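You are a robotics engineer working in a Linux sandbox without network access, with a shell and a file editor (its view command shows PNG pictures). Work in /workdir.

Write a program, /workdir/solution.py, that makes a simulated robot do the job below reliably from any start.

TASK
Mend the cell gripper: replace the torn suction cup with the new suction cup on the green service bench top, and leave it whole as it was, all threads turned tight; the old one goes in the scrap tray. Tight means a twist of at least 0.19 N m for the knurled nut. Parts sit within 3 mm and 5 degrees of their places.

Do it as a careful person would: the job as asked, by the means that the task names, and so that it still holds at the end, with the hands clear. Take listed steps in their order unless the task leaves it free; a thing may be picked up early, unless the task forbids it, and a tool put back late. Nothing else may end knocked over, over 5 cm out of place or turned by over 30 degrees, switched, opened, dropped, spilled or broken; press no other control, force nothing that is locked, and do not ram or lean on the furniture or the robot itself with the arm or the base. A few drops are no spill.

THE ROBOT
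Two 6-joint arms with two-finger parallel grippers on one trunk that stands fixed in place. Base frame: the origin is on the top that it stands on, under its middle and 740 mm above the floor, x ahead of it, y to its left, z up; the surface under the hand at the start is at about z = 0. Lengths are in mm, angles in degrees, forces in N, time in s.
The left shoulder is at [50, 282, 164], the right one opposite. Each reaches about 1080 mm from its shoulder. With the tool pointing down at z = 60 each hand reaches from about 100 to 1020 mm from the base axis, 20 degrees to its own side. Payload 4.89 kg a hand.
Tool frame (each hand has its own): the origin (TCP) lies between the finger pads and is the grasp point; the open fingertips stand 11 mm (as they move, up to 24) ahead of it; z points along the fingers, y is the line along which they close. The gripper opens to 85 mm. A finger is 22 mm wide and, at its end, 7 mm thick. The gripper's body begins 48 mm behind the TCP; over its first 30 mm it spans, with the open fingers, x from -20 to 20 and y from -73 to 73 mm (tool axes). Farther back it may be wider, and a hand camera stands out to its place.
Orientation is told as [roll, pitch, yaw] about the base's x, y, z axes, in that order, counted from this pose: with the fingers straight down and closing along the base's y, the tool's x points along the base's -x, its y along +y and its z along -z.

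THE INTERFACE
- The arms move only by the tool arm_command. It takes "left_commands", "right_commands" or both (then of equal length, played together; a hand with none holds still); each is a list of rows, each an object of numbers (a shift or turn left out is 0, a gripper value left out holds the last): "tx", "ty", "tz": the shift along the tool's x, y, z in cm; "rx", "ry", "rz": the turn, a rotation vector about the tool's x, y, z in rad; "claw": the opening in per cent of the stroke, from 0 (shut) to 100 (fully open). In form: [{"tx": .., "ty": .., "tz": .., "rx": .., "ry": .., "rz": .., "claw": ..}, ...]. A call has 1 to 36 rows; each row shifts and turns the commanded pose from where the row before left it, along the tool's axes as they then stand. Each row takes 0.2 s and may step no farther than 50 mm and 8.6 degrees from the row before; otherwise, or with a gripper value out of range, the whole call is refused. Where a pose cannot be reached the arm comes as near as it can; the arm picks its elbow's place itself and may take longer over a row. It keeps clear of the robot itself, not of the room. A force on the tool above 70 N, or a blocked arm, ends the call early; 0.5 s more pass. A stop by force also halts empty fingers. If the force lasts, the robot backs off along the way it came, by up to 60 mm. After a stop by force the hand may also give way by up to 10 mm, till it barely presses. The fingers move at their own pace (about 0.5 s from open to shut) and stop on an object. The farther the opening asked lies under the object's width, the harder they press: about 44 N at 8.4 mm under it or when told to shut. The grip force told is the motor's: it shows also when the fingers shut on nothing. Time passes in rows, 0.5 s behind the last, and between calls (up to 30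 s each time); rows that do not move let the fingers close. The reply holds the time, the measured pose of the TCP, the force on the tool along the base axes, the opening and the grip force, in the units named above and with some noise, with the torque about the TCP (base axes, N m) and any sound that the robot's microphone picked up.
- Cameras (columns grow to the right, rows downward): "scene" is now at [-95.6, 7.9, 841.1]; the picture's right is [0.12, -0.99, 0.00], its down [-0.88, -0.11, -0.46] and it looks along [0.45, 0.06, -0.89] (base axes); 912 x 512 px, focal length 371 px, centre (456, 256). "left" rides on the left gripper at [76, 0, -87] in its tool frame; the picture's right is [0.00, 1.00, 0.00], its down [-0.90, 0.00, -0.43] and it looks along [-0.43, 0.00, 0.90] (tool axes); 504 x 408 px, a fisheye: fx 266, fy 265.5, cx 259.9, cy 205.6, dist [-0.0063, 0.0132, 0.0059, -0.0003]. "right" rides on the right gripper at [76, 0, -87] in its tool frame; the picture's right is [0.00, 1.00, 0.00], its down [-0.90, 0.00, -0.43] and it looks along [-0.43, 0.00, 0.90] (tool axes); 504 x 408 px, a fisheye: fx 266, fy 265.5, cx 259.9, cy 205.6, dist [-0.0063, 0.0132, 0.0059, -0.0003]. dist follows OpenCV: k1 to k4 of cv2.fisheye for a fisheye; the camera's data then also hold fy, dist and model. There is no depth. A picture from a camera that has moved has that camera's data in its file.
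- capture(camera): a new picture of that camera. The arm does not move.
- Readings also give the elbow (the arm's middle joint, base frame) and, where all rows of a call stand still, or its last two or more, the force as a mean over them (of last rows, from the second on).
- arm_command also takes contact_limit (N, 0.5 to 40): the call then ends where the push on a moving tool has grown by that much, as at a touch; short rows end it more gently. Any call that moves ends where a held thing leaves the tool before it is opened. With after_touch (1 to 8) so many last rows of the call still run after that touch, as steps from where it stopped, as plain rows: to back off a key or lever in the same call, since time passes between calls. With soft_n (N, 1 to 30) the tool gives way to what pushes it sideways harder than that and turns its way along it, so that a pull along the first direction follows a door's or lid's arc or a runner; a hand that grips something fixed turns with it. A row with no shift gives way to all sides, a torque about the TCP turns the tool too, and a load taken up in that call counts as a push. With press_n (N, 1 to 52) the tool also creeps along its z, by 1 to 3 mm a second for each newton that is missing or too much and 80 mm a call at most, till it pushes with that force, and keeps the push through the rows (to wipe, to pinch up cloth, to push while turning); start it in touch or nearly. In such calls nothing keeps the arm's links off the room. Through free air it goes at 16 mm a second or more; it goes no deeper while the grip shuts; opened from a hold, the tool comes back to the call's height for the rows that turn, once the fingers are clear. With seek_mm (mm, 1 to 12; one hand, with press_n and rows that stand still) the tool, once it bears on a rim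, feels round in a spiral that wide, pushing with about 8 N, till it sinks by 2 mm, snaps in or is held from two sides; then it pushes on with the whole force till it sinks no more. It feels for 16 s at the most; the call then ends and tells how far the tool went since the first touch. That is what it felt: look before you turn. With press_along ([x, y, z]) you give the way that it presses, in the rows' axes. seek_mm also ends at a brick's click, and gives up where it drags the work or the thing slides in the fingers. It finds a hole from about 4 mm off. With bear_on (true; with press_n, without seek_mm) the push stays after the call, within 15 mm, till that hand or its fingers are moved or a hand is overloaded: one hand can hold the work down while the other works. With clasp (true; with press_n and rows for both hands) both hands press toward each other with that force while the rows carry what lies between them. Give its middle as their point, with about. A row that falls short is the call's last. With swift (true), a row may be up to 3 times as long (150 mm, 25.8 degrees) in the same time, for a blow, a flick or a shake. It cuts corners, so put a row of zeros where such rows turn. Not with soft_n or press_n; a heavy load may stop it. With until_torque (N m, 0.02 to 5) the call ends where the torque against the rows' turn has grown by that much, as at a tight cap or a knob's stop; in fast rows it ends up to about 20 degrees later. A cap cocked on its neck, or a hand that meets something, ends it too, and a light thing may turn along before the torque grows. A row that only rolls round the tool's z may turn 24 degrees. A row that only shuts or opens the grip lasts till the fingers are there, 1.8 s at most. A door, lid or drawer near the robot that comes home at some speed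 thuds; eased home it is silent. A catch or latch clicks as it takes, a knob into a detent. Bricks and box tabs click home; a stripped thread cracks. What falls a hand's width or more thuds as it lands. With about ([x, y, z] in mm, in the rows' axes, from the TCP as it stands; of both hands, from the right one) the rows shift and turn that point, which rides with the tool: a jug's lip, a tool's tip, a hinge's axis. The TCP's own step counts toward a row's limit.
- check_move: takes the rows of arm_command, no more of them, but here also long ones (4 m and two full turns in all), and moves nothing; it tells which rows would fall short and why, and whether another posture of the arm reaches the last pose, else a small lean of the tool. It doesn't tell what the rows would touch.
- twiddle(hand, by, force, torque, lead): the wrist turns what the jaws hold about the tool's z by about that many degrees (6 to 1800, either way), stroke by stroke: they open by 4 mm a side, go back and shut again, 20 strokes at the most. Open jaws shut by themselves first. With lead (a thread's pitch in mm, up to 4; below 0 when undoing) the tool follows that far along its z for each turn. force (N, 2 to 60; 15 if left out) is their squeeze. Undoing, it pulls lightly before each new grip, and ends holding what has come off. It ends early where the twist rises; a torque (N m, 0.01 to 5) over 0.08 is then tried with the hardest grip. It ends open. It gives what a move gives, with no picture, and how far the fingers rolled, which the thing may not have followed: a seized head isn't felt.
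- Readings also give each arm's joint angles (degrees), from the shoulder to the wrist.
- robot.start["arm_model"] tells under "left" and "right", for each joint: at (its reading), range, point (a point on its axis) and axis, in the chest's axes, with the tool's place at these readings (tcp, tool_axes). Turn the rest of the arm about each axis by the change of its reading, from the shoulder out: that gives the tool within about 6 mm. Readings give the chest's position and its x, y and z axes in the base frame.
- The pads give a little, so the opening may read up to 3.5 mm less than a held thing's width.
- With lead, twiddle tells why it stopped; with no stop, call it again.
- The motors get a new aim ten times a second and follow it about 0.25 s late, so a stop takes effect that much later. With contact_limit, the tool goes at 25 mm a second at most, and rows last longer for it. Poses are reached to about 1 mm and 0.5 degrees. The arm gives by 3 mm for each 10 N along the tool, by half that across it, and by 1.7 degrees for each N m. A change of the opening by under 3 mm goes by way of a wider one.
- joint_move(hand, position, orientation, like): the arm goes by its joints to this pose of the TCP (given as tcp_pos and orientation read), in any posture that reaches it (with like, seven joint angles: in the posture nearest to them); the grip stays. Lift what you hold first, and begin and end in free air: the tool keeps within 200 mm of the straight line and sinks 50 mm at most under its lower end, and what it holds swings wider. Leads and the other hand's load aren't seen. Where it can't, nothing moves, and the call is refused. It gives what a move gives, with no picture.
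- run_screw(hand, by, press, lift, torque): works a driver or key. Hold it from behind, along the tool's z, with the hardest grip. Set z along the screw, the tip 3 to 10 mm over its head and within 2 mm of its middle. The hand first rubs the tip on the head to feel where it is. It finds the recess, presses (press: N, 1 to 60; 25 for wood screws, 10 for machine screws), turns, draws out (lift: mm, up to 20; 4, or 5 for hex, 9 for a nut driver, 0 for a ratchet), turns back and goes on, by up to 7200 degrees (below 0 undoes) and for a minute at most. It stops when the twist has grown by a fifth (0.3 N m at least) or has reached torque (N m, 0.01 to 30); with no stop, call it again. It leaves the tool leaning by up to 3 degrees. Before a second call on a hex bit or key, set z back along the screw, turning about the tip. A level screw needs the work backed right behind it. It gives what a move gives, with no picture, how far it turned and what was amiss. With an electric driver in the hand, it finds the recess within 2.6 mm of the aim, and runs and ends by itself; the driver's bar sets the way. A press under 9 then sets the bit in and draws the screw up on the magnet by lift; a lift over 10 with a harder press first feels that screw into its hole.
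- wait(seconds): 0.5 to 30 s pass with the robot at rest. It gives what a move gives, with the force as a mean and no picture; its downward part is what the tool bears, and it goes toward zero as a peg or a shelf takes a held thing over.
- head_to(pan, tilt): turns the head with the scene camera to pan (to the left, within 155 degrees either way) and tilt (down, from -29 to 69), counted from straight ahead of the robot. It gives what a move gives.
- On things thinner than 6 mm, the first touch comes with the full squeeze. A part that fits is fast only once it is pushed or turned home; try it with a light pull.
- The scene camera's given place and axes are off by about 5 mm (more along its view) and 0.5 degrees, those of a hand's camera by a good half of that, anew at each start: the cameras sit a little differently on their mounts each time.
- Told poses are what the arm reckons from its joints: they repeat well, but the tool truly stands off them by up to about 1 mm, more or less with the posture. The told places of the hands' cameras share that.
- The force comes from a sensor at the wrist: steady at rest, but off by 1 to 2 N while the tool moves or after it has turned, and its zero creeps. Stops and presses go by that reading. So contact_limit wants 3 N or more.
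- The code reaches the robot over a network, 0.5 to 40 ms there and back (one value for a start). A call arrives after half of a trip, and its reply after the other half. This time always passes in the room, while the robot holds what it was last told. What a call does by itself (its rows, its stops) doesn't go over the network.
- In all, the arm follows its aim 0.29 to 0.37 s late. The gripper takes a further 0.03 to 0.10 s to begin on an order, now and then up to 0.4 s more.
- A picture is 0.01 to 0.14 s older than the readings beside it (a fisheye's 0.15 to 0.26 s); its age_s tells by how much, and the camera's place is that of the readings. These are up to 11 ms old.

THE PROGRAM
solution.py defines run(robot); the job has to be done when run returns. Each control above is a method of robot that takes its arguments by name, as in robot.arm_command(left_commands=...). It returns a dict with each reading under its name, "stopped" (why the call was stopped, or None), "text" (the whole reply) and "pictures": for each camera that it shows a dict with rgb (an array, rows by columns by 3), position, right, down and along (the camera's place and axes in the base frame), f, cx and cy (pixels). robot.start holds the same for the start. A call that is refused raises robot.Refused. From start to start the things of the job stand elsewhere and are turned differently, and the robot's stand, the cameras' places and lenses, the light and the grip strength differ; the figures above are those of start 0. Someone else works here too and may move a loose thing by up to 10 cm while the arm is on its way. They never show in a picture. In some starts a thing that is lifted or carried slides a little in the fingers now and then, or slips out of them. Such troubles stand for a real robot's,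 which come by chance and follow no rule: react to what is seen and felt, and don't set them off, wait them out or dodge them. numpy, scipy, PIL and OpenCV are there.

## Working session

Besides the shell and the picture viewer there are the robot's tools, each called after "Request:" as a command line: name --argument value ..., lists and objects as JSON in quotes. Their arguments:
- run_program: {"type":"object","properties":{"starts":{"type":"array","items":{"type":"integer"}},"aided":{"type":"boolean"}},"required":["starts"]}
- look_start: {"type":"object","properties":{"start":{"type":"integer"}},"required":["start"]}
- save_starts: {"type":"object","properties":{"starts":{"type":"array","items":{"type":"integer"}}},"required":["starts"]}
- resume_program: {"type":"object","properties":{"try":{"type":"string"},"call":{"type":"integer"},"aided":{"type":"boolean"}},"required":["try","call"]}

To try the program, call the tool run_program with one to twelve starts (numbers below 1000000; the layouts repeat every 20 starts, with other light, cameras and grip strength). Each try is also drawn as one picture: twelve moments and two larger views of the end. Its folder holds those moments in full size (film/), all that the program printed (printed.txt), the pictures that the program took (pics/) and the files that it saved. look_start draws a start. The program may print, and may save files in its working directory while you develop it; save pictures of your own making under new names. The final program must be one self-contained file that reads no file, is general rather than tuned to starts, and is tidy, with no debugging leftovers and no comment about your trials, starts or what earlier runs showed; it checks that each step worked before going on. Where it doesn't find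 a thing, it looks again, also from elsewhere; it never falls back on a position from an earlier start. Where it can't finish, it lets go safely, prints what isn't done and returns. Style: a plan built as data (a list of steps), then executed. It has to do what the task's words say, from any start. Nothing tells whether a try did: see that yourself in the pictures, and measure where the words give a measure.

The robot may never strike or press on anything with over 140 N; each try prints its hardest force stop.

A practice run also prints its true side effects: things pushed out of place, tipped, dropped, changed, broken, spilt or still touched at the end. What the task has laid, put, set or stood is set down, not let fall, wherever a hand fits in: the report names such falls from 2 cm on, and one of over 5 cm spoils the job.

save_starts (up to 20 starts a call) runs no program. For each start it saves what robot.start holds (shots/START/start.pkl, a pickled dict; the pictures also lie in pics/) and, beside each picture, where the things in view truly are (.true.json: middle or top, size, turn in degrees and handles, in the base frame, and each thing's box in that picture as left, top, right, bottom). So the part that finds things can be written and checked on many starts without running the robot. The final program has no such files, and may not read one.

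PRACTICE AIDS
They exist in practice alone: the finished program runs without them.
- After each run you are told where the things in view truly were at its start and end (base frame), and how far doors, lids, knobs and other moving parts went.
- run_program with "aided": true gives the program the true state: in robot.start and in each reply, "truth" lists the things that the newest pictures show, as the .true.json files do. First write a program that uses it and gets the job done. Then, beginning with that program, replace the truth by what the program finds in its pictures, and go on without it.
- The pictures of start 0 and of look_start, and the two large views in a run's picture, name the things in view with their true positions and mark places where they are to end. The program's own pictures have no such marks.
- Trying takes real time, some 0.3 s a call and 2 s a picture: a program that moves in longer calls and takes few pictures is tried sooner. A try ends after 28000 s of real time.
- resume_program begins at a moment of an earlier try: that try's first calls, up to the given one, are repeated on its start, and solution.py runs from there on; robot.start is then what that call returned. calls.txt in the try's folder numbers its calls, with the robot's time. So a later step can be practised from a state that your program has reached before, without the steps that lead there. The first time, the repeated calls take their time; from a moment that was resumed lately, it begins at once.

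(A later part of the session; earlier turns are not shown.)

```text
   NEW c4 [(array([  0.4,  -0.2, -28.2]), [448.0, 38.0, 157.0], 1, 108.0)] [[318.0, -169.0, 18.0]]
roll -90.0 -> t 35.2 [447.6  38.2 185.3] [ 0.  -0.2 90.1] F [-3.  -1.1 -1.2] T [ 0.09 -0.47 -0.01] gap 12.9 36.8  
move [318. -17. 185.] [0, 0, 90] -> t 36.6 [317.5 -16.8 185.7] [-0.1 -0.2 90.1] F [-2.5 -1.4 -0.9] T [ 0.14 -0.39 -0.01] gap 12.9 37.2  
   NEW c5 [(array([  0.2,  -0.3, -28.7]), [318.0, -17.0, 157.0], 1, 18.0)] [[318.0, -169.0, 18.0]]
roll 90.0 -> t 39.2 [318.  -16.5 185.3] [   0.    -0.2 -179.9] F [-3.9 -1.7 -1.1] T [ 0.16 -0.64  0.  ] gap 12.9 36.5  
move [448.  38. 185.] [0, 0, np.float64(180.0)] -> t 40.6 [447.8  38.7 184.9] [   0.    -0.3 -180. ] F [-4.9 -2.1 -1.3] T [ 0.22 -0.78  0.  ] gap 12.9 36.9  
   NEW c6 [(array([  0.5,   0.2, -28.1]), [448.0, 39.0, 157.0], 1, 108.0)] [[318.0, -169.0, 18.0]]
move [448.  38.  70.] [0, 0, np.float64(180.0)] -> t 42.9 [447.8  38.2  70.6] [   0.    -0.2 -180. ] F [-4.4 -1.8 -0.6] T [ 0.17 -0.71  0.02] gap 12.9 36.4  
   NEW c7 [(array([  0.2,  -0.2, -28.8]), [448.0, 38.0, 42.0], 1, 108.0)] [[318.0, -169.0, 18.0]]

start 4: the program ran to its end; ended at 44 s after 48 calls; force stops 0; side effects: none; picture: runs/010_start4/film.png
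truly, at the start (base frame, mm): suction cup middle [368.0, 59.0, 90.0], turned -90.0 degrees; suction cup middle [368.0, 80.0, 90.0], turned -90.0 degrees; suction cup middle [282.0, 74.0, 26.0], turned 27.0 degrees; suction cup middle [368.0, -37.0, 90.0], turned -90.0 degrees; retaining plate middle [368.0, 21.0, 98.0], turned -90.0 degrees; knurled nut middle [368.0, 21.0, 115.0], turned -90.0 degrees; torn suction cup middle [368.0, -17.0, 90.0], turned -90.0 degrees; grip scrap top [326.0, -102.0, 4.0], turned 180.0 degrees; scrap tray middle [326.0, -102.0, 18.0], turned 180.0 degrees
truly, at the end (base frame, mm): suction cup middle [368.0, 59.0, 90.0], turned -90.0 degrees; suction cup middle [368.0, 80.0, 90.0], turned -90.0 degrees; suction cup middle [280.0, 73.0, 26.0], turned 32.0 degrees; suction cup middle [368.0, -37.0, 90.0], turned -90.0 degrees; retaining plate middle [368.0, 21.0, 98.0], turned -90.0 degrees; knurled nut middle [368.0, 21.0, 115.0], turned -90.0 degrees; torn suction cup middle [368.0, -17.0, 90.0], turned -90.0 degrees; grip scrap top [326.0, -102.0, 4.0], turned 180.0 degrees; scrap tray middle [326.0, -102.0, 18.0], turned 180.0 degrees; battery cell middle [354.0, 511.0, 37.0], turned 107.0 degrees; battery cell middle [354.0, 543.0, 37.0], turned 40.0 degrees; battery cell middle [290.0, 511.0, 37.0], turned 65.0 degrees; battery cell middle [354.0, 575.0, 37.0], turned -27.0 degrees; battery cell middle [290.0, 543.0, 37.0], turned -2.0 degrees; battery cell middle [354.0, 607.0, 37.0], turned -94.0 degrees; battery cell middle [290.0, 575.0, 37.0], turned -69.0 degrees
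 -0.2 -0.1] F [-0.1 -1.  -0.2] T [ 0.14 -0.04  0.  ] gap 85.1 0.1  
move [282.  74. 170.] [0, 0, np.float64(0.0)] -> t 22.9 [282.   74.  169.8] [ 0.  -0.4 -0.1] F [-0.2  0.1 -0.1] T [ 0.02 -0.03  0.  ] gap 45.2 0.1  
   NEW c0 [(array([   0.1,    0. , -143.8]), [282.0, 74.0, 26.0], 0, 27.0)] [[326.0, -102.0, 18.0]]
move [282.  74. 170.] [0, 0, np.float64(0.0)] -> t 24.8 [281.9  74.  169.8] [ 0.  -0.2 -0.1] F [ 0.1 -0.3  0.1] T [0.05 0.   0.  ] gap 45.2 0.1  
move [282.  74.  95.] [0, 0, np.float64(0.0)] -> t 25.9 [282.   73.7  95. ] [ 0.  -0.2 -0.1] F [0.2 0.1 0.5] T [-0.01  0.01  0.01] gap 45.2 0.0  
   NEW c1 [(array([  0. ,   0.1, -68.7]), [282.0, 74.0, 26.0], 0, 27.0)] [[326.0, -102.0, 18.0]]
move [282.  74.  54.] [0, 0, np.float64(0.0)] -> t 28.6 [282.4  73.7  53. ] [ 0.  -0.2 -0.1] F [ 0.2 -0.1  0.2] T [0.01 0.01 0.01] gap 30.0 0.0  
   NEW c2 [(array([ -0.4,   0.3, -27.2]), [282.0, 74.0, 26.0], 0, 27.0)] [[326.0, -102.0, 18.0]]
claw 0 -> t 30.7 [282.4  73.7  53.2] [ 0.  -0.2 -0.1] F [-0.6 -0.3  0.5] T [ 0.01 -0.09  0.  ] gap 12.9 42.2  
   NEW c3 [(array([ -0.4,   0.3, -27.2]), [282.0, 74.0, 26.0], 0, 28.0)] [[326.0, -102.0, 18.0]]
move [282.  74. 185.] [0, 0, np.float64(0.0)] -> t 33.3 [281.7  73.5 184.6] [ 0.  -0.2 -0.1] F [-0.1 -0.6 -1.3] T [ 0.1  -0.02 -0.01] gap 12.9 41.3  
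   NEW c4 [(array([  0.2,   0.5, -27.4]), [282.0, 74.0, 157.0], 0, 28.0)] [[326.0, -102.0, 18.0]]
roll 90.0 -> t 35.8 [281.7  73.5 184.8] [ 0.   0.1 89.8] F [1.2 2.6 0.5] T [-0.32  0.22 -0.01] gap 12.9 41.8  
move [368. -17. 185.] [0, 0, 90] -> t 37.2 [367.9 -16.9 185. ] [-0.1  0.1 89.7] F [1.1 2.9 0.6] T [-0.35  0.22 -0.01] gap 12.9 41.7  
   NEW c5 [(array([  0.1,  -1.2, -27.8]), [368.0, -18.0, 157.0], 0, 117.0)] [[326.0, -102.0, 18.0]]
roll -90.0 -> t 39.8 [368.  -16.9 184.2] [-0.1  0.1  0.3] F [-0.2  0.  -0.6] T [ 0.01 -0.04 -0.01] gap 12.9 41.5  
move [282.  74. 185.] [0, 0, np.float64(0.0)] -> t 41.2 [281.9  74.4 184.8] [-0.1  0.1  0.2] F [ 0.1 -0.3  0. ] T [0.06 0.   0.  ] gap 0.0 31.7  
      ['heard: thud']
   NEW c6 [(array([  -1.9,   -1.4, -158.8]), [280.0, 73.0, 26.0], 0, 32.0)] [[326.0, -102.0, 18.0]]
move [282.  74.  70.] [0, 0, np.float64(0.0)] -> t 43.0 [281.9  74.3 184.3] [-0.1  0.1  0.3] F [-0.1 -0.6 -0.1] T [ 0.1  -0.03 -0.01] gap 0.0 32.2 STOP 
      ['stopped in row 1 (right hand): the held thing left the tool; the commanded pose is now the measured one']
   NEW c7 [(array([  -1.9,   -1.4, -158.7]), [280.0, 73.0, 26.0], 0, 32.0)] [[326.0, -102.0, 18.0]]

start 6: the program ran to its end; ended at 43 s after 48 calls; force stops 0; side effects: grip cup is still touched; picture: runs/010_start6/film.png
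truly, at the start (base frame, mm): suction cup middle [318.0, 59.0, 90.0], turned -90.0 degrees; suction cup middle [318.0, 80.0, 90.0], turned -90.0 degrees; suction cup middle [254.0, 25.0, 26.0], turned -126.0 degrees; suction cup middle [318.0, -37.0, 90.0], turned -90.0 degrees; retaining plate middle [318.0, 21.0, 98.0], turned -90.0 degrees; knurled nut middle [318.0, 21.0, 115.0], turned -90.0 degrees; torn suction cup middle [318.0, -17.0, 90.0], turned -90.0 degrees; grip scrap top [308.0, -126.0, 4.0], turned -14.0 degrees; scrap tray middle [308.0, -126.0, 18.0], turned -14.0 degrees
truly, at the end (base frame, mm): suction cup middle [318.0, 59.0, 90.0], turned -90.0 degrees; suction cup middle [318.0, 80.0, 90.0], turned -90.0 degrees; suction cup middle [254.0, 25.0, 42.0], turned -126.0 degrees; suction cup middle [318.0, -37.0, 90.0], turned -90.0 degrees; retaining plate middle [318.0, 21.0, 98.0], turned -90.0 degrees; knurled nut middle [318.0, 21.0, 115.0], turned -90.0 degrees; torn suction cup middle [318.0, -17.0, 90.0], turned -90.0 degrees; grip scrap top [308.0, -126.0, 4.0], turned -14.0 degrees; scrap tray middle [308.0, -126.0, 18.0], turned -14.0 degrees; battery cell middle [304.0, 511.0, 37.0], turned 107.0 degrees; battery cell middle [304.0, 543.0, 37.0], turned 40.0 degrees; battery cell middle [304.0, 575.0, 37.0], turned -27.0 degrees; battery cell middle [240.0, 511.0, 37.0], turned 65.0 degrees; battery cell middle [240.0, 543.0, 37.0], turned -2.0 degrees; battery cell middle [304.0, 607.0, 37.0], turned -94.0 degrees; battery cell middle [240.0, 575.0, 37.0], turned -69.0 degrees
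[(array([ -64. ,  -25.7, -134.4]), [254.0, 25.0, 26.0], 0, -126.0)] [[308.0, -126.0, 18.0]]
roll -90.0 -> t 21.0 [318.   50.6 160.3] [ 0.3  0.  -0.1] F [-0.6 -0.6 -0.1] T [ 0.07 -0.1  -0.01] gap 85.3 0.0  
move [254.  25. 170.] [0, 0, np.float64(0.0)] -> t 22.6 [254.1  24.6 170.2] [0.3 0.  0. ] F [ 0.3  0.4 -0.1] T [-0.05  0.04  0.  ] gap 45.2 0.0  
   NEW c0 [(array([  -0.1,    0.3, -144.2]), [254.0, 25.0, 26.0], 0, -126.0)] [[308.0, -126.0, 18.0]]
move [254.  25. 170.] [0, 0, np.float64(0.0)] -> t 24.5 [254.1  24.6 170.2] [0.3 0.  0. ] F [ 0.2  0.5 -0.6] T [-0.07  0.02 -0.01] gap 45.2 0.1  
move [254.  25.  95.] [0, 0, np.float64(0.0)] -> t 25.5 [254.3  24.8  95.6] [0.2 0.  0. ] F [0.2 0.3 0. ] T [-0.03  0.    0.  ] gap 45.2 0.1  
   NEW c1 [(array([ -0.3,   0.2, -69.6]), [254.0, 25.0, 26.0], 0, -126.0)] [[308.0, -126.0, 18.0]]
move [254.  25.  54.] [0, 0, np.float64(0.0)] -> t 28.1 [254.   25.   54.2] [0.2 0.  0. ] F [-0.2 -0.4  0.2] T [ 0.06 -0.03  0.  ] gap 29.9 0.1  
   NEW c2 [(array([  0. ,   0. , -28.2]), [254.0, 25.0, 26.0], 0, -126.0)] [[308.0, -126.0, 18.0]]
claw 0 -> t 30.3 [253.9  25.   54.3] [0.3 0.  0. ] F [-0.3  0.   0.2] T [ 0.   -0.03  0.  ] gap 12.9 48.0  
   NEW c3 [(array([  0.1,   0. , -28.3]), [254.0, 25.0, 26.0], 0, -126.0)] [[308.0, -126.0, 18.0]]
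move [254.  25. 185.] [0, 0, np.float64(0.0)] -> t 32.8 [254.2  24.4 185.7] [0.3 0.  0. ] F [-0.1 -0.2 -0.5] T [ 0.04 -0.01  0.  ] gap 12.9 47.7  
   NEW c4 [(array([ -0.2,   0.5, -28.4]), [254.0, 25.0, 157.0], 0, -126.0)] [[308.0, -126.0, 18.0]]
roll 90.0 -> t 35.2 [254.2  24.5 185.5] [ 0.   0.1 90. ] F [ 3.4 -2.4 -3.7] T [0.44 0.35 0.1 ] gap 12.9 48.1  
move [318. -17. 185.] [0, 0, 90] -> t 36.2 [318.1 -17.9 185.4] [ 0.   0.  89.9] F [ 2.8 -2.  -3.2] T [0.39 0.27 0.13] gap 12.9 47.6  
   NEW c5 [(array([ -0.3,  -0.3, -28.4]), [318.0, -18.0, 157.0], 0, -37.0)] [[308.0, -126.0, 18.0]]
roll -90.0 -> t 38.6 [318.3 -17.7 184.9] [-0.1  0.   0.2] F [ 0.1 -0.1 -0.6] T [ 0.03  0.01 -0.01] gap 12.9 47.8  
move [254.  25. 185.] [0, 0, np.float64(0.0)] -> t 39.6 [254.2  24.9 185.2] [-0.1  0.   0.3] F [ 0.   0.  -0.5] T [ 0.01  0.01 -0.01] gap 12.9 47.6  
   NEW c6 [(array([ -0.1,   0.1, -28.4]), [254.0, 25.0, 157.0], 0, -126.0)] [[308.0, -126.0, 18.0]]
move [254.  25.  70.] [0, 0, np.float64(0.0)] -> t 41.9 [254.4  25.   70.4] [-0.1  0.   0.3] F [-0.1 -0.3  0. ] T [ 0.05 -0.01  0.01] gap 12.9 48.5  
   NEW c7 [(array([ -0.5,   0. , -28.5]), [254.0, 25.0, 42.0], 0, -126.0)] [[308.0, -126.0, 18.0]]

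start 7: the program ran to its end; ended at 44 s after 48 calls; force stops 0; side effects: grip cup is still touched; picture: runs/010_start7/film.png
truly, at the start (base frame, mm): suction cup middle [268.0, 59.0, 90.0], turned -90.0 degrees; suction cup middle [268.0, 80.0, 90.0], turned -90.0 degrees; suction cup middle [184.0, 142.0, 26.0], turned -42.0 degrees; suction cup middle [268.0, -37.0, 90.0], turned -90.0 degrees; retaining plate middle [268.0, 21.0, 98.0], turned -90.0 degrees; knurled nut middle [268.0, 21.0, 115.0], turned -90.0 degrees; torn suction cup middle [268.0, -17.0, 90.0], turned -90.0 degrees; grip scrap top [268.0, -169.0, 4.0], turned -90.0 degrees; scrap tray middle [268.0, -169.0, 18.0], turned -90.0 degrees
truly, at the end (base frame, mm): suction cup middle [268.0, 59.0, 90.0], turned -90.0 degrees; suction cup middle [268.0, 80.0, 90.0], turned -90.0 degrees; suction cup middle [184.0, 142.0, 42.0], turned -41.0 degrees; suction cup middle [268.0, -37.0, 90.0], turned -90.0 degrees; retaining plate middle [268.0, 21.0, 98.0], turned -90.0 degrees; knurled nut middle [268.0, 21.0, 115.0], turned -90.0 degrees; torn suction cup middle [268.0, -17.0, 90.0], turned -90.0 degrees; grip scrap top [268.0, -169.0, 4.0], turned -90.0 degrees; scrap tray middle [268.0, -169.0, 18.0], turned -90.0 degrees; battery cell middle [190.0, 511.0, 37.0], turned 65.0 degrees; battery cell middle [254.0, 511.0, 37.0], turned 107.0 degrees; battery cell middle [190.0, 543.0, 37.0], turned -2.0 degrees; battery cell middle [254.0, 543.0, 37.0], turned 40.0 degrees; battery cell middle [190.0, 575.0, 37.0], turned -69.0 degrees; battery cell middle [254.0, 575.0, 37.0], turned -27.0 degrees
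9,   91.3, -134.4]), [184.0, 142.0, 26.0], 0, -42.0)] [[268.0, -169.0, 18.0]]
roll -90.0 -> t 21.0 [267.9  50.7 160.2] [-0.1 -0.1 -0.1] F [ 0.4  0.  -0.1] T [0.01 0.04 0.  ] gap 85.3 0.1  
move [184. 142. 170.] [0, 0, np.float64(0.0)] -> t 22.4 [183.5 141.9 169.9] [-0.2 -0.3 -0.1] F [ 0.1 -0.4  0.2] T [ 0.06 -0.01  0.01] gap 45.2 0.1  
   NEW c0 [(array([   0.2,    0.4, -144.1]), [184.0, 142.0, 26.0], 0, -42.0)] [[268.0, -169.0, 18.0]]
move [184. 142. 170.] [0, 0, np.float64(0.0)] -> t 24.2 [183.8 141.6 170.1] [ 0.  -0.2 -0.1] F [ 0.2 -0.1  0.1] T [0.03 0.   0.01] gap 45.2 0.1  
move [184. 142.  95.] [0, 0, np.float64(0.0)] -> t 25.2 [184.3 142.3  95.6] [-0.1 -0.1 -0.1] F [-0.8 -0.4  0.9] T [ 0.07 -0.13  0.  ] gap 45.2 0.0  
   NEW c1 [(array([ -0.3,  -0.2, -69.9]), [184.0, 142.0, 26.0], 0, -42.0)] [[268.0, -169.0, 18.0]]
move [184. 142.  54.] [0, 0, np.float64(0.0)] -> t 27.8 [184.5 142.4  54.4] [-0.1 -0.2 -0.1] F [ 0.3  0.2 -0.1] T [-0.03  0.03 -0.01] gap 29.9 0.2  
   NEW c2 [(array([ -0.5,  -0.4, -28.5]), [184.0, 142.0, 26.0], 0, -42.0)] [[268.0, -169.0, 18.0]]
claw 0 -> t 29.9 [184.5 142.4  54.6] [-0.1 -0.2 -0.1] F [-0.3 -0.5  0.6] T [ 0.03 -0.04  0.02] gap 12.7 37.6  
   NEW c3 [(array([ -0.5,  -0.4, -28.6]), [184.0, 142.0, 26.0], 1, -42.0)] [[268.0, -169.0, 18.0]]
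move [184. 142. 185.] [0, 0, np.float64(0.0)] -> t 32.3 [184.3 142.1 186. ] [ 0.  -0.2 -0.1] F [ 0.1  0.8 -0.5] T [-0.1  0.   0. ] gap 12.7 37.9  
   NEW c4 [(array([ -0.3,  -0.1, -28.6]), [184.0, 142.0, 157.0], 1, -41.0)] [[268.0, -169.0, 18.0]]
roll 90.0 -> t 34.7 [184.2 142.1 185.9] [ 0.1 -0.2 89.8] F [ 0.9 -4.6  1.1] T [ 0.61  0.24 -0.13] gap 12.7 37.9  
move [268. -17. 185.] [0, 0, 90] -> t 36.3 [267.9 -16.5 186. ] [ 0.  -0.2 90.1] F [ 1.5 -3.2  1.1] T [ 0.39  0.33 -0.15] gap 12.7 37.8  
   NEW c5 [(array([  0.1,  -0.5, -28.9]), [268.0, -17.0, 157.0], 1, 49.0)] [[268.0, -169.0, 18.0]]
roll -90.0 -> t 38.8 [268.7 -16.7 185.3] [-0.1 -0.2  0.1] F [-0.8  0.1  0.1] T [-0.02 -0.12  0.01] gap 12.7 38.0  
move [184. 142. 185.] [0, 0, np.float64(0.0)] -> t 40.4 [184.2 142.4 185.7] [-0.2 -0.2  0.3] F [-0.1 -0.3 -1. ] T [ 0.04 -0.03 -0.01] gap 12.7 37.3  
   NEW c6 [(array([ -0.5,  -0.1, -28.8]), [184.0, 142.0, 157.0], 1, -41.0)] [[268.0, -169.0, 18.0]]
move [184. 142.  70.] [0, 0, np.float64(0.0)] -> t 42.6 [184.5 142.2  70.6] [-0.2 -0.1  0.3] F [ 0.1 -0.3  0.2] T [0.05 0.02 0.02] gap 12.7 38.4  
   NEW c7 [(array([ -0.5,  -0.2, -29. ]), [184.0, 142.0, 42.0], 1, -41.0)] [[268.0, -169.0, 18.0]]

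start 9: the program ran to its end; ended at 46 s after 48 calls; force stops 0; side effects: grip cup is still touched; picture: runs/010_start9/film.png
truly, at the start (base frame, mm): suction cup middle [418.0, 59.0, 90.0], turned -90.0 degrees; suction cup middle [418.0, 80.0, 90.0], turned -90.0 degrees; suction cup middle [510.0, 65.0, 26.0], turned 90.0 degrees; suction cup middle [418.0, -37.0, 90.0], turned -90.0 degrees; retaining plate middle [418.0, 21.0, 98.0], turned -90.0 degrees; knurled nut middle [418.0, 21.0, 115.0], turned -90.0 degrees; torn suction cup middle [418.0, -17.0, 90.0], turned -90.0 degrees; grip scrap top [459.0, -123.0, 4.0], turned 96.0 degrees; scrap tray middle [459.0, -123.0, 18.0], turned 96.0 degrees
truly, at the end (base frame, mm): suction cup middle [418.0, 59.0, 90.0], turned -90.0 degrees; suction cup middle [418.0, 80.0, 90.0], turned -90.0 degrees; suction cup middle [510.0, 65.0, 42.0], turned 90.0 degrees; suction cup middle [418.0, -37.0, 90.0], turned -90.0 degrees; retaining plate middle [418.0, 21.0, 98.0], turned -90.0 degrees; knurled nut middle [418.0, 21.0, 115.0], turned -90.0 degrees; torn suction cup middle [418.0, -17.0, 90.0], turned -90.0 degrees; grip scrap top [459.0, -123.0, 4.0], turned 96.0 degrees; scrap tray middle [459.0, -123.0, 18.0], turned 96.0 degrees; battery cell middle [404.0, 511.0, 37.0], turned 107.0 degrees; battery cell middle [340.0, 511.0, 37.0], turned 65.0 degrees; battery cell middle [404.0, 543.0, 37.0], turned 40.0 degrees; battery cell middle [340.0, 543.0, 37.0], turned -2.0 degrees; battery cell middle [404.0, 575.0, 37.0], turned -27.0 degrees; battery cell middle [340.0, 575.0, 37.0], turned -69.0 degrees; battery cell middle [404.0, 607.0, 37.0], turned -94.0 degrees
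, -123.0, 18.0]]
roll 90.0 -> t 22.3 [417.7  51.2 160.4] [  -0.2    0.1 -180. ] F [ 1.3  4.7 -5.5] T [-0.78  0.08  0.1 ] gap 85.2 0.1  
move [510.  65. 170.] [0, 0, np.float64(180.0)] -> t 23.6 [510.3  64.8 170. ] [  -0.2   -0.1 -179.9] F [ 1.   4.8 -5.7] T [-0.79  0.05  0.1 ] gap 45.2 0.1  
   NEW c0 [(array([  -0.1,    0.2, -144.1]), [510.0, 65.0, 26.0], 0, 90.0)] [[459.0, -123.0, 18.0]]
move [510.  65. 170.] [0, 0, np.float64(180.0)] -> t 25.6 [510.1  64.7 170.1] [  -0.2    0.1 -180. ] F [ 0.4  4.7 -5.6] T [-0.8  -0.04  0.09] gap 45.2 0.1  
move [510.  65.  95.] [0, 0, np.float64(180.0)] -> t 26.6 [510.1  64.7  95.5] [  -0.2    0.  -180. ] F [ 1.   5.1 -5.2] T [-0.82  0.05  0.1 ] gap 45.2 0.0  
   NEW c1 [(array([ -0.1,   0.3, -69.5]), [510.0, 65.0, 26.0], 0, 90.0)] [[459.0, -123.0, 18.0]]
move [510.  65.  54.] [0, 0, np.float64(180.0)] -> t 29.4 [510.1  65.1  54.2] [  -0.2    0.  -180. ] F [ 1.6  5.  -5.5] T [-0.83  0.14  0.12] gap 30.0 0.0  
   NEW c2 [(array([ -0.2,  -0.1, -28.1]), [510.0, 65.0, 26.0], 0, 90.0)] [[459.0, -123.0, 18.0]]
claw 0 -> t 31.5 [510.2  65.1  54.1] [  -0.2    0.1 -180. ] F [ 1.2  4.7 -5.5] T [-0.79  0.08  0.1 ] gap 12.8 35.4  
   NEW c3 [(array([ -0.2,  -0.1, -28.1]), [510.0, 65.0, 26.0], 0, 90.0)] [[459.0, -123.0, 18.0]]
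move [510.  65. 185.] [0, 0, np.float64(180.0)] -> t 34.1 [509.5  64.5 185.5] [  -0.2    0.  -180. ] F [ 1.4  4.9 -6.2] T [-0.81  0.11  0.08] gap 12.8 34.5  
   NEW c4 [(array([ -0.6,  -0.6, -28.5]), [509.0, 64.0, 157.0], 0, 90.0)] [[459.0, -123.0, 18.0]]
roll -90.0 -> t 36.6 [509.9  65.  185.8] [-0.3  0.  90.1] F [ 0.6  3.8 -4. ] T [-0.61  0.02  0.06] gap 12.8 35.0  
move [418. -17. 185.] [0, 0, 90] -> t 38.1 [418.4 -17.1 185.3] [-0.3  0.  90.1] F [ 0.7  3.8 -4.4] T [-0.62  0.06  0.06] gap 12.8 35.0  
   NEW c5 [(array([ -0.5,  -0.1, -28.2]), [418.0, -17.0, 157.0], 0, 0.0)] [[459.0, -123.0, 18.0]]
roll 90.0 -> t 40.7 [418.3 -16.7 185.3] [ -0.2   0.  179.7] F [ 1.1  5.7 -6.1] T [-0.91  0.08  0.1 ] gap 12.8 34.7  
move [510.  65. 185.] [0, 0, np.float64(180.0)] -> t 42.2 [509.7  64.9 185.5] [ -0.2   0.  179.7] F [ 0.9  5.1 -6. ] T [-0.83  0.03  0.1 ] gap 12.8 34.6  
   NEW c6 [(array([ -0.8,   0.1, -28.3]), [509.0, 65.0, 157.0], 0, 90.0)] [[459.0, -123.0, 18.0]]
move [510.  65.  70.] [0, 0, np.float64(180.0)] -> t 44.5 [510.7  65.3  70.3] [ -0.2   0.1 179.7] F [ 1.3  5.  -6. ] T [-0.83  0.11  0.11] gap 12.8 34.7  
   NEW c7 [(array([ -0.5,  -0.2, -28.1]), [510.0, 65.0, 42.0], 0, 90.0)] [[459.0, -123.0, 18.0]]

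start 12: the program ran to its end; ended at 47 s after 48 calls; force stops 0; side effects: grip cup is still touched; picture: runs/010_start12/film.png
truly, at the start (base frame, mm): suction cup middle [268.0, 9.0, 90.0], turned -90.0 degrees; suction cup middle [268.0, 30.0, 90.0], turned -90.0 degrees; suction cup middle [369.0, 40.0, 26.0], turned 92.0 degrees; suction cup middle [268.0, -87.0, 90.0], turned -90.0 degrees; retaining plate middle [268.0, -29.0, 98.0], turned -90.0 degrees; knurled nut middle [268.0, -29.0, 115.0], turned -90.0 degrees; torn suction cup middle [268.0, -67.0, 90.0], turned -90.0 degrees; grip scrap top [268.0, -219.0, 4.0], turned -90.0 degrees; scrap tray middle [268.0, -219.0, 18.0], turned -90.0 degrees
truly, at the end (base frame, mm): suction cup middle [268.0, 9.0, 90.0], turned -90.0 degrees; suction cup middle [268.0, 30.0, 90.0], turned -90.0 degrees; suction cup middle [369.0, 39.0, 43.0], turned 104.0 degrees; suction cup middle [268.0, -87.0, 90.0], turned -90.0 degrees; retaining plate middle [268.0, -29.0, 98.0], turned -90.0 degrees; knurled nut middle [268.0, -29.0, 115.0], turned -90.0 degrees; torn suction cup middle [268.0, -67.0, 90.0], turned -90.0 degrees; grip scrap top [268.0, -219.0, 4.0], turned -90.0 degrees; scrap tray middle [268.0, -219.0, 18.0], turned -90.0 degrees; battery cell middle [254.0, 461.0, 37.0], turned 107.0 degrees; battery cell middle [254.0, 493.0, 37.0], turned 40.0 degrees; battery cell middle [254.0, 525.0, 37.0], turned -27.0 degrees; battery cell middle [254.0, 557.0, 37.0], turned -94.0 degrees; battery cell middle [190.0, 461.0, 37.0], turned 65.0 degrees; battery cell middle [190.0, 493.0, 37.0], turned -2.0 degrees; battery cell middle [254.0, 589.0, 37.0], turned -161.0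 degrees
8.0]]
roll 90.0 -> t 23.1 [267.6   1.2 159.6] [   0.1   -0.2 -179.9] F [-5.1  0.6 -1.7] T [-0.17 -0.81 -0.05] gap 85.1 0.1  
move [369.  40. 170.] [0, 0, np.float64(180.0)] -> t 24.4 [368.9  39.1 168.9] [   0.1   -0.2 -179.9] F [-4.7  1.  -0.9] T [-0.23 -0.77 -0.05] gap 45.2 0.1  
   NEW c0 [(array([   0.1,    0.8, -143. ]), [369.0, 40.0, 26.0], 0, 92.0)] [[268.0, -219.0, 18.0]]
move [369.  40. 170.] [0, 0, np.float64(180.0)] -> t 26.4 [368.9  39.2 169. ] [  -0.1    0.1 -179.9] F [-4.6  1.2 -1.4] T [-0.26 -0.74 -0.05] gap 45.2 0.0  
move [369.  40.  95.] [0, 0, np.float64(180.0)] -> t 27.4 [368.7  39.8  94.5] [   0.     0.  -179.9] F [-4.4  0.5 -1.4] T [-0.17 -0.71 -0.04] gap 45.2 0.2  
   NEW c1 [(array([  0.2,   0.4, -68.5]), [369.0, 40.0, 26.0], 0, 92.0)] [[268.0, -219.0, 18.0]]
move [369.  40.  54.] [0, 0, np.float64(180.0)] -> t 30.2 [368.5  39.6  53.1] [   0.     0.  -179.9] F [-4.5  0.8 -1.2] T [-0.18 -0.72 -0.04] gap 30.1 0.1  
   NEW c2 [(array([  0.5,   0.4, -27.1]), [369.0, 40.0, 26.0], 0, 92.0)] [[268.0, -219.0, 18.0]]
claw 0 -> t 32.4 [368.5  39.6  53.2] [  -0.1    0.  -179.9] F [-5.   1.1 -1.2] T [-0.22 -0.75 -0.04] gap 12.8 42.5  
   NEW c3 [(array([  0.5,  -0.6, -27.2]), [369.0, 39.0, 26.0], 0, 92.0)] [[268.0, -219.0, 18.0]]
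move [369.  40. 185.] [0, 0, np.float64(180.0)] -> t 35.0 [368.5  39.4 185. ] [   0.     0.  -179.9] F [-4.3  1.3 -2.4] T [-0.27 -0.7  -0.07] gap 12.8 42.8  
   NEW c4 [(array([  0.4,  -0.5, -26.8]), [369.0, 39.0, 158.0], 0, 92.0)] [[268.0, -219.0, 18.0]]
roll -90.0 -> t 37.5 [368.7  39.5 184.4] [-0.2  0.  90.4] F [-3.6  0.2 -1.4] T [-0.08 -0.59 -0.04] gap 12.8 42.7  
move [268. -67. 185.] [0, 0, 90] -> t 39.0 [268.  -68.  183.9] [-0.1  0.1 89.9] F [-3.1  1.  -1.1] T [-0.19 -0.49 -0.05] gap 12.8 42.8  
   NEW c5 [(array([ -0.2,  -0.3, -27. ]), [268.0, -68.0, 157.0], 0, 2.0)] [[268.0, -219.0, 18.0]]
roll 90.0 -> t 41.6 [268.4 -67.5 184.5] [   0.     0.1 -180. ] F [-4.6  1.5 -1.3] T [-0.28 -0.75 -0.06] gap 12.8 42.6  
move [369.  40. 185.] [0, 0, np.float64(180.0)] -> t 43.1 [368.3  39.5 183.9] [   0.1    0.  -180. ] F [-4.8  1.1 -1.4] T [-0.24 -0.79 -0.06] gap 12.8 42.6  
   NEW c6 [(array([ -0.2,  -0.2, -27.1]), [368.0, 39.0, 157.0], 0, 104.0)] [[268.0, -219.0, 18.0]]
move [369.  40.  70.] [0, 0, np.float64(180.0)] -> t 45.4 [368.8  39.9  70.1] [   0.     0.1 -180. ] F [-4.9  0.8 -1.4] T [-0.2  -0.79 -0.03] gap 12.8 43.0  
   NEW c7 [(array([  0.3,  -0.7, -27. ]), [369.0, 39.0, 43.0], 0, 104.0)] [[268.0, -219.0, 18.0]]

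start 13: the program ran to its end; ended at 47 s after 48 calls; force stops 0; side effects: grip cup is still touched; picture: runs/010_start13/film.png
truly, at the start (base frame, mm): suction cup middle [368.0, 9.0, 90.0], turned -90.0 degrees; suction cup middle [368.0, 30.0, 90.0], turned -90.0 degrees; suction cup middle [344.0, 166.0, 27.0], turned 140.0 degrees; suction cup middle [368.0, -87.0, 90.0], turned -90.0 degrees; retaining plate middle [368.0, -29.0, 98.0], turned -90.0 degrees; knurled nut middle [368.0, -29.0, 115.0], turned -90.0 degrees; torn suction cup middle [368.0, -67.0, 90.0], turned -90.0 degrees; grip scrap top [368.0, -219.0, 4.0], turned -90.0 degrees; scrap tray middle [368.0, -219.0, 18.0], turned -90.0 degrees
truly, at the end (base frame, mm): suction cup middle [368.0, 9.0, 90.0], turned -90.0 degrees; suction cup middle [368.0, 30.0, 90.0], turned -90.0 degrees; suction cup middle [343.0, 167.0, 44.0], turned 139.0 degrees; suction cup middle [368.0, -87.0, 90.0], turned -90.0 degrees; retaining plate middle [368.0, -29.0, 98.0], turned -90.0 degrees; knurled nut middle [368.0, -29.0, 115.0], turned -90.0 degrees; torn suction cup middle [368.0, -67.0, 90.0], turned -90.0 degrees; grip scrap top [368.0, -219.0, 4.0], turned -90.0 degrees; battery cell middle [354.0, 461.0, 37.0], turned 107.0 degrees; battery cell middle [290.0, 461.0, 37.0], turned 65.0 degrees; battery cell middle [354.0, 493.0, 37.0], turned 40.0 degrees; battery cell middle [290.0, 493.0, 37.0], turned -2.0 degrees; battery cell middle [354.0, 525.0, 37.0], turned -27.0 degrees; battery cell middle [290.0, 525.0, 37.0], turned -69.0 degrees; cell tray middle [338.0, 541.0, 12.0], turned -90.0 degrees; scrap tray middle [368.0, -219.0, 18.0], turned -90.0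 degrees
]
roll -136.16913932790743 -> t 22.1 [368.7   1.  159.8] [  0.1  -0.1 -46.3] F [ 1.5 -1.7 -1.5] T [0.21 0.18 0.02] gap 85.3 0.1  
move [344. 166. 170.] [0, 0, np.float64(-46.16913932790743)] -> t 23.7 [344.5 165.8 169.7] [  0.   -0.2 -46.3] F [ 2.1 -1.1 -1.8] T [0.13 0.26 0.02] gap 45.1 0.1  
   NEW c0 [(array([  -0.4,    0.3, -142.7]), [344.0, 166.0, 27.0], 6, 140.0)] []
move [344. 166. 170.] [0, 0, np.float64(-46.16913932790743)] -> t 25.6 [344.5 165.7 169.7] [  0.1  -0.1 -46.3] F [ 1.7 -1.3 -1.9] T [0.16 0.22 0.03] gap 45.1 0.1  
move [344. 166.  95.] [0, 0, np.float64(-46.16913932790743)] -> t 26.7 [344.5 165.4  94.6] [  0.   -0.1 -46.3] F [ 2.1 -1.8 -1.5] T [0.22 0.27 0.03] gap 45.1 0.0  
   NEW c1 [(array([ -0.7,   0.1, -67.9]), [344.0, 166.0, 27.0], 6, 140.0)] []
move [344. 166.  54.] [0, 0, np.float64(-46.16913932790743)] -> t 29.4 [344.4 165.5  53.8] [  0.1  -0.1 -46.3] F [ 1.5 -0.7 -1.4] T [0.07 0.18 0.03] gap 30.0 0.0  
   NEW c2 [(array([ -0.4,   0.5, -26.8]), [344.0, 166.0, 27.0], 6, 140.0)] [[368.0, -219.0, 18.0]]
claw 0 -> t 31.5 [344.4 165.5  53.7] [  0.1  -0.1 -46.3] F [ 1.7 -0.5 -1.5] T [0.05 0.21 0.02] gap 12.8 39.7  
   NEW c3 [(array([ -0.4,   0.5, -26.7]), [344.0, 166.0, 27.0], 5, 139.0)] [[368.0, -219.0, 18.0]]
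move [344. 166. 185.] [0, 0, np.float64(-46.16913932790743)] -> t 34.0 [344.3 165.6 184.8] [  0.1  -0.1 -46.3] F [ 1.9 -1.1 -2.4] T [0.12 0.22 0.01] gap 12.8 39.5  
   NEW c4 [(array([ -0.4,   0.3, -26.7]), [344.0, 166.0, 158.0], 5, 139.0)] []
roll 136.16913932790743 -> t 37.0 [344.2 165.7 185. ] [-0.2 -0.2 89.7] F [-3.1  0.5  2.5] T [-0.01 -0.39 -0.04] gap 12.8 39.6  
move [368. -67. 185.] [0, 0, 90] -> t 38.9 [368.1 -67.4 185.5] [-0.1 -0.3 89.7] F [-3.2  1.2  2.8] T [-0.12 -0.4  -0.05] gap 12.8 39.6  
   NEW c5 [(array([ -0.2,   0.4, -26.9]), [368.0, -67.0, 158.0], 5, -85.0)] [[368.0, -219.0, 18.0]]
roll -136.16913932790743 -> t 41.8 [368.4 -67.2 185.3] [ -0.1   0.  -45.9] F [ 2.2 -0.5 -1.9] T [0.03 0.28 0.02] gap 12.8 39.7  
move [344. 166. 185.] [0, 0, np.float64(-46.16913932790743)] -> t 43.8 [344.3 166.  184.5] [ -0.1   0.1 -46.3] F [ 2.1 -1.2 -2.5] T [0.14 0.25 0.03] gap 12.8 39.8  
   NEW c6 [(array([ -1.3,   0.8, -26.2]), [343.0, 167.0, 159.0], 5, 139.0)] []
move [344. 166.  70.] [0, 0, np.float64(-46.16913932790743)] -> t 46.1 [344.5 165.9  70.2] [  0.    0.1 -46.4] F [ 2.1 -0.9 -1.5] T [0.1  0.25 0.04] gap 12.8 39.8  
   NEW c7 [(array([ -1.3,   1. , -26.3]), [343.0, 167.0, 44.0], 5, 139.0)] [[368.0, -219.0, 18.0]]

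start 15: the program ran to its end; ended at 47 s after 48 calls; force stops 0; side effects: grip cup is still touched; picture: runs/010_start15/film.png
truly, at the start (base frame, mm): suction cup middle [268.0, 59.0, 90.0], turned -90.0 degrees; suction cup middle [268.0, 80.0, 90.0], turned -90.0 degrees; suction cup middle [165.0, -38.0, 26.0], turned -149.0 degrees; suction cup middle [268.0, -37.0, 90.0], turned -90.0 degrees; retaining plate middle [268.0, 21.0, 98.0], turned -90.0 degrees; knurled nut middle [268.0, 21.0, 115.0], turned -90.0 degrees; torn suction cup middle [268.0, -17.0, 90.0], turned -90.0 degrees; grip scrap top [253.0, -129.0, 4.0], turned 4.0 degrees
truly, at the end (base frame, mm): suction cup middle [268.0, 59.0, 90.0], turned -90.0 degrees; suction cup middle [268.0, 80.0, 90.0], turned -90.0 degrees; suction cup middle [186.0, -35.0, 26.0], turned -57.0 degrees; suction cup middle [268.0, -37.0, 90.0], turned -90.0 degrees; retaining plate middle [268.0, 21.0, 98.0], turned -90.0 degrees; knurled nut middle [268.0, 21.0, 115.0], turned -90.0 degrees; torn suction cup middle [268.0, -17.0, 90.0], turned -90.0 degrees; grip scrap top [253.0, -129.0, 4.0], turned 4.0 degrees; scrap tray middle [253.0, -129.0, 18.0], turned 4.0 degrees; battery cell middle [254.0, 511.0, 37.0], turned 107.0 degrees; battery cell middle [254.0, 543.0, 37.0], turned 40.0 degrees; battery cell middle [254.0, 575.0, 37.0], turned -27.0 degrees; battery cell middle [190.0, 511.0, 37.0], turned 65.0 degrees
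 np.float64(0.0)] -> t 29.0 [164.7 -38.7  53.7] [-0.1 -0.1  0.2] F [ 0.1  0.1 -0.1] T [-0.01  0.02  0.02] gap 30.1 0.1  
   NEW c2 [(array([  0.3,   0.7, -27.9]), [165.0, -38.0, 26.0], 0, -149.0)] [[253.0, -129.0, 18.0]]
claw 0 -> t 31.1 [164.7 -38.7  54. ] [-0.1 -0.2  0.2] F [ 0.1 -0.1  0.1] T [0.02 0.02 0.03] gap 12.7 34.6  
   NEW c3 [(array([  0.3,  -0.3, -27.9]), [165.0, -39.0, 26.0], 1, -149.0)] [[253.0, -129.0, 18.0]]
move [165. -38. 185.] [0, 0, np.float64(0.0)] -> t 33.8 [164.7 -38.7 177.2] [ 0.3 -0.4  0.2] F [ 0.   0.1 -0.8] T [-0.01  0.01 -0.02] gap 12.7 34.7 STOP 
      ['the right forearm leant on something, up to 26 N', 'stops so far: 1', 'stopped in row 4 (right hand): the arm was blocked (forearm on something outside); the commanded pose is now the measured one']
   NEW c4 [(array([  0.3,  -0.3, -28.1]), [165.0, -39.0, 149.0], 1, -149.0)] [[253.0, -129.0, 18.0]]
roll 90.0 -> t 36.3 [165.  -38.7 177. ] [-0.5 -0.3 90. ] F [ 0.4  0.  -0.3] T [-0.1   0.08  0.01] gap 12.7 34.6  
      ['the right forearm leant on something, up to 25 N', 'stops so far: 1']
move [268. -17. 185.] [0, 0, 90] -> t 37.5 [267.7 -17.7 186.3] [-0.3 -0.2 90. ] F [-0.2  0.3  0.1] T [-0.15  0.   -0.01] gap 0.0 26.4  
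      ['the right forearm leant on something, up to 20 N', 'heard: thud', 'stops so far: 1']
   NEW c5 [(array([ -81.5,  -17.2, -160.2]), [186.0, -35.0, 26.0], 0, -57.0)] [[253.0, -129.0, 18.0]]
roll -90.0 -> t 39.3 [267.4 -17.8 186.1] [-0.5 -0.3 90. ] F [-0.2  0.1  0.2] T [-0.11  0.    0.01] gap 0.0 26.6 STOP 
      ['stops so far: 1', 'stopped in row 1 (right hand): the held thing left the tool; the commanded pose is now the measured one']
move [165. -38. 185.] [0, 0, np.float64(0.0)] -> t 43.3 [168.5 -27.  183.8] [-0.2 -0.6  2.7] F [ 0.2  0.1 -0.1] T [0.02 0.   0.  ] gap 0.0 26.2 STOP 
      ['the right forearm leant on something, up to 67 N', 'hardest press of base, trunk or arm so far: 63 N', 'stops so far: 2', 'stopped in row 12 (right hand): the arm was blocked (forearm on something outside); the commanded pose is now the measured one']
   NEW c6 [(array([  17.4,   -8. , -157.7]), [186.0, -35.0, 26.0], 0, -57.0)] [[253.0, -129.0, 18.0]]
move [165. -38.  70.] [0, 0, np.float64(0.0)] -> t 45.6 [169.  -27.3  69.9] [-0.2 -0.5  2.7] F [0.4 0.3 0.1] T [-0.04  0.05  0.01] gap 0.0 26.4  
      ['hardest press of base, trunk or arm so far: 63 N', 'stops so far: 2']
   NEW c7 [(array([ 17. ,  -7.8, -44.1]), [186.0, -35.0, 26.0], 0, -57.0)] [[253.0, -129.0, 18.0]]

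start 16: the program ran to its end; ended at 49 s after 48 calls; force stops 0; side effects: grip cup is still touched; picture: runs/010_start16/film.png
truly, at the start (base frame, mm): suction cup middle [418.0, -41.0, 90.0], turned -90.0 degrees; suction cup middle [418.0, -20.0, 90.0], turned -90.0 degrees; suction cup middle [479.0, -10.0, 26.0], turned 81.0 degrees; suction cup middle [418.0, -137.0, 90.0], turned -90.0 degrees; retaining plate middle [418.0, -79.0, 98.0], turned -90.0 degrees; knurled nut middle [418.0, -79.0, 115.0], turned -90.0 degrees; torn suction cup middle [418.0, -117.0, 90.0], turned -90.0 degrees; grip scrap top [418.0, -269.0, 4.0], turned -90.0 degrees; scrap tray middle [418.0, -269.0, 18.0], turned -90.0 degrees
truly, at the end (base frame, mm): suction cup middle [418.0, -41.0, 90.0], turned -90.0 degrees; suction cup middle [418.0, -20.0, 90.0], turned -90.0 degrees; suction cup middle [479.0, -10.0, 26.0], turned 81.0 degrees; suction cup middle [418.0, -137.0, 90.0], turned -90.0 degrees; retaining plate middle [418.0, -79.0, 98.0], turned -90.0 degrees; knurled nut middle [418.0, -79.0, 115.0], turned -90.0 degrees; torn suction cup middle [418.0, -117.0, 90.0], turned -90.0 degrees; grip scrap top [418.0, -269.0, 4.0], turned -90.0 degrees; scrap tray middle [418.0, -269.0, 18.0], turned -90.0 degrees; battery cell middle [404.0, 411.0, 37.0], turned 107.0 degrees; battery cell middle [404.0, 443.0, 37.0], turned 40.0 degrees; battery cell middle [404.0, 475.0, 37.0], turned -27.0 degrees; battery cell middle [340.0, 411.0, 37.0], turned 65.0 degrees; battery cell middle [340.0, 443.0, 37.0], turned -2.0 degrees; battery cell middle [404.0, 507.0, 37.0], turned -94.0 degrees; battery cell middle [340.0, 475.0, 37.0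], turned -69.0 degrees
 81.0)] [[418.0, -269.0, 18.0]]
roll 90.0 -> t 22.4 [417.8 -49.6 159.5] [   0.     0.  -179.8] F [-0.1 -3.1 -1. ] T [0.39 0.07 0.03] gap 85.1 0.1  
move [479. -10. 170.] [0, 0, np.float64(180.0)] -> t 23.4 [479.2 -10.6 168.7] [   0.2   -0.2 -179.8] F [-0.1 -2.7 -1.7] T [0.32 0.06 0.05] gap 45.1 0.1  
   NEW c0 [(array([   0. ,    0.9, -142.8]), [479.0, -10.0, 26.0], 0, 81.0)] [[418.0, -269.0, 18.0]]
move [479. -10. 170.] [0, 0, np.float64(180.0)] -> t 25.3 [479.  -10.9 168.8] [   0.     0.  -179.8] F [ 0.2 -2.7 -1.6] T [0.31 0.09 0.07] gap 45.1 0.0  
move [479. -10.  95.] [0, 0, np.float64(180.0)] -> t 26.3 [479.2 -10.5  94.2] [   0.1   -0.1 -179.8] F [ 0.3 -2.3 -1.1] T [0.28 0.09 0.09] gap 45.1 0.1  
   NEW c1 [(array([  0. ,   0.7, -67.9]), [479.0, -10.0, 26.0], 0, 81.0)] [[418.0, -269.0, 18.0]]
move [479. -10.  54.] [0, 0, np.float64(180.0)] -> t 29.0 [478.9 -20.4  70. ] [  2.3   0.3 179.8] F [-10.8 -41.4  42.6] T [-0.57  0.2   0.01] gap 38.9 25.5  
   NEW c2 [(array([  0.1,  11.1, -42.1]), [479.0, -11.0, 26.0], 3, 81.0)] [[418.0, -269.0, 18.0]]
claw 0 -> t 35.7 [478.9 -22.2  68. ] [  2.2   0.2 179.6] F [-11.7 -46.2  40.6] T [-0.52  0.18 -0.02] gap 40.0 28.2  
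   NEW c3 [(array([  0.1,  11.2, -42. ]), [479.0, -11.0, 26.0], 3, 81.0)] [[418.0, -269.0, 18.0]]
move [479. -10. 185.] [0, 0, np.float64(180.0)] -> t 38.1 [478.9 -10.2 184.4] [ -0.1   0.1 179.9] F [ 0.  -2.4 -1.5] T [0.29 0.06 0.05] gap 0.0 29.6  
   NEW c4 [(array([   0.1,    0.2, -158.2]), [479.0, -10.0, 26.0], 0, 81.0)] [[418.0, -269.0, 18.0]]
roll -90.0 -> t 40.6 [478.9 -10.3 184.1] [-0.2  0.  89.8] F [-0.1 -1.4 -1.2] T [0.18 0.05 0.06] gap 0.0 30.2  
move [ 418. -117.  185.] [0, 0, 90] -> t 42.0 [ 418.1 -117.8  184.3] [-0.2 -0.1 90. ] F [ 0.1 -1.3 -1.2] T [0.13 0.11 0.04] gap 0.0 29.3  
   NEW c5 [(array([  60.9,  107.5, -158.3]), [479.0, -10.0, 26.0], 0, 81.0)] [[418.0, -269.0, 18.0]]
roll 90.0 -> t 44.5 [ 418.1 -117.3  184.2] [   0.    0. -180.] F [-0.2 -2.4 -1. ] T [0.29 0.04 0.09] gap 0.0 29.7  
move [479. -10. 185.] [0, 0, np.float64(180.0)] -> t 46.1 [478.6 -10.1 184. ] [  0.    0.  179.8] F [ 0.  -2.4 -1.3] T [0.28 0.07 0.07] gap 0.0 29.8  
   NEW c6 [(array([   0.6,    0.6, -158. ]), [479.0, -10.0, 26.0], 0, 81.0)] [[418.0, -269.0, 18.0]]
move [479. -10.  70.] [0, 0, np.float64(180.0)] -> t 48.4 [479.5  -9.8  76. ] [ -0.1   0.2 179.8] F [-1.7 -3.1 15.7] T [0.24 0.12 0.04] gap 0.0 26.1  
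   NEW c7 [(array([ -0.5,  -0.2, -50. ]), [479.0, -10.0, 26.0], 0, 81.0)] [[418.0, -269.0, 18.0]]

start 19: the program ran to its end; ended at 44 s after 48 calls; force stops 0; side effects: grip cup is still touched; picture: runs/010_start19/film.png
truly, at the start (base frame, mm): suction cup middle [318.0, 59.0, 90.0], turned -90.0 degrees; suction cup middle [318.0, 80.0, 90.0], turned -90.0 degrees; suction cup middle [260.0, -42.0, 26.0], turned -4.0 degrees; suction cup middle [318.0, -37.0, 90.0], turned -90.0 degrees; retaining plate middle [318.0, 21.0, 98.0], turned -90.0 degrees; knurled nut middle [318.0, 21.0, 115.0], turned -90.0 degrees; torn suction cup middle [318.0, -17.0, 90.0], turned -90.0 degrees; grip scrap top [318.0, -169.0, 4.0], turned -90.0 degrees; scrap tray middle [318.0, -169.0, 18.0], turned -90.0 degrees
truly, at the end (base frame, mm): suction cup middle [318.0, 59.0, 90.0], turned -90.0 degrees; suction cup middle [318.0, 80.0, 90.0], turned -90.0 degrees; suction cup middle [260.0, -42.0, 42.0], turned -4.0 degrees; suction cup middle [318.0, -37.0, 90.0], turned -90.0 degrees; retaining plate middle [318.0, 21.0, 98.0], turned -90.0 degrees; knurled nut middle [318.0, 21.0, 115.0], turned -90.0 degrees; torn suction cup middle [318.0, -17.0, 90.0], turned -90.0 degrees; grip scrap top [318.0, -169.0, 4.0], turned -90.0 degrees; scrap tray middle [318.0, -169.0, 18.0], turned -90.0 degrees; battery cell middle [304.0, 511.0, 37.0], turned 107.0 degrees; battery cell middle [304.0, 543.0, 37.0], turned 40.0 degrees; battery cell middle [304.0, 575.0, 37.0], turned -27.0 degrees; battery cell middle [240.0, 511.0, 37.0], turned 65.0 degrees; battery cell middle [240.0, 543.0, 37.0], turned -2.0 degrees; battery cell middle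 [304.0, 607.0, 37.0], turned -94.0 degrees; battery cell middle [240.0, 575.0, 37.0], turned -69.0 degrees
 50.4 159.9] [-0.1 -0.2  3. ] F [-0.5  0.2  0.2] T [-0.02 -0.05 -0.01] gap 85.2 0.0  
move [260. -42. 170.] [0, 0, np.float64(2.9609361341637452)] -> t 23.3 [259.1 -42.3 170.3] [ 0.  -0.1  2.9] F [0.4 0.7 0.3] T [-0.09  0.08  0.  ] gap 45.3 0.0  
   NEW c0 [(array([   0.8,    0.3, -144.3]), [260.0, -42.0, 26.0], 0, -4.0)] [[318.0, -169.0, 18.0]]
move [260. -42. 170.] [0, 0, np.float64(2.9609361341637452)] -> t 25.2 [259.2 -42.4 170.3] [0.  0.2 2.9] F [0.  1.  0.3] T [-0.14  0.02 -0.01] gap 45.3 0.0  
move [260. -42.  95.] [0, 0, np.float64(2.9609361341637452)] -> t 26.2 [259.2 -42.6  95. ] [-0.1  0.2  2.9] F [-0.4  1.  -0.2] T [-0.13 -0.05  0.  ] gap 45.3 0.2  
   NEW c1 [(array([  0.7,   0.4, -69.1]), [260.0, -42.0, 26.0], 0, -4.0)] [[318.0, -169.0, 18.0]]
move [260. -42.  54.] [0, 0, np.float64(2.9609361341637452)] -> t 28.9 [259.4 -42.1  54.3] [0.  0.2 3. ] F [-1.   0.4  0.9] T [-0.05 -0.13  0.  ] gap 30.0 0.0  
   NEW c2 [(array([  0.6,   0.1, -28.4]), [260.0, -42.0, 26.0], 0, -4.0)] [[318.0, -169.0, 18.0]]
claw 0 -> t 30.9 [259.4 -42.1  54.5] [0.  0.2 2.9] F [-0.4  0.3  1.7] T [-0.05 -0.04  0.  ] gap 12.9 45.9  
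   NEW c3 [(array([  0.6,   0.1, -28.5]), [260.0, -42.0, 26.0], 0, -4.0)] [[318.0, -169.0, 18.0]]
move [260. -42. 185.] [0, 0, np.float64(2.9609361341637452)] -> t 33.4 [258.8 -42.7 185.1] [0.  0.2 2.9] F [ 0.1  0.2 -1.2] T [-0.02  0.04 -0.02] gap 12.9 46.0  
   NEW c4 [(array([  1. ,   0.5, -28.5]), [260.0, -42.0, 157.0], 0, -4.0)] [[318.0, -169.0, 18.0]]
roll 87.03906386583625 -> t 35.9 [259.  -42.5 185.1] [ 0.2  0.2 89.7] F [-0.8 -1.7  1.1] T [ 0.14 -0.06 -0.05] gap 12.9 45.9  
move [318. -17. 185.] [0, 0, 90] -> t 36.9 [318.  -17.3 185. ] [ 0.3  0.2 89.7] F [-2.3 -1.9  1.1] T [ 0.17 -0.26 -0.06] gap 12.9 45.6  
   NEW c5 [(array([  0.6,   0.4, -28. ]), [318.0, -17.0, 157.0], 0, 83.0)] [[318.0, -169.0, 18.0]]
roll -87.03906386583625 -> t 39.3 [317.4 -17.4 185.4] [0.  0.1 3. ] F [-0.9  0.3  0.4] T [-0.04 -0.11 -0.02] gap 12.9 46.3  
move [260. -42. 185.] [0, 0, np.float64(2.9609361341637452)] -> t 40.4 [259.6 -42.6 185.2] [0.  0.1 3.2] F [0.  1.1 0.1] T [-0.14  0.01 -0.01] gap 12.9 46.0  
   NEW c6 [(array([  1. ,   0.4, -28.2]), [261.0, -42.0, 157.0], 0, -4.0)] [[318.0, -169.0, 18.0]]
move [260. -42.  70.] [0, 0, np.float64(2.9609361341637452)] -> t 42.6 [259.3 -42.7  70.5] [0.  0.1 3.2] F [-0.3  0.4  0.4] T [-0.05 -0.03 -0.01] gap 12.9 45.7  
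   NEW c7 [(array([  0.7,   0.8, -28.8]), [260.0, -42.0, 42.0], 0, -4.0)] [[318.0, -169.0, 18.0]]
```

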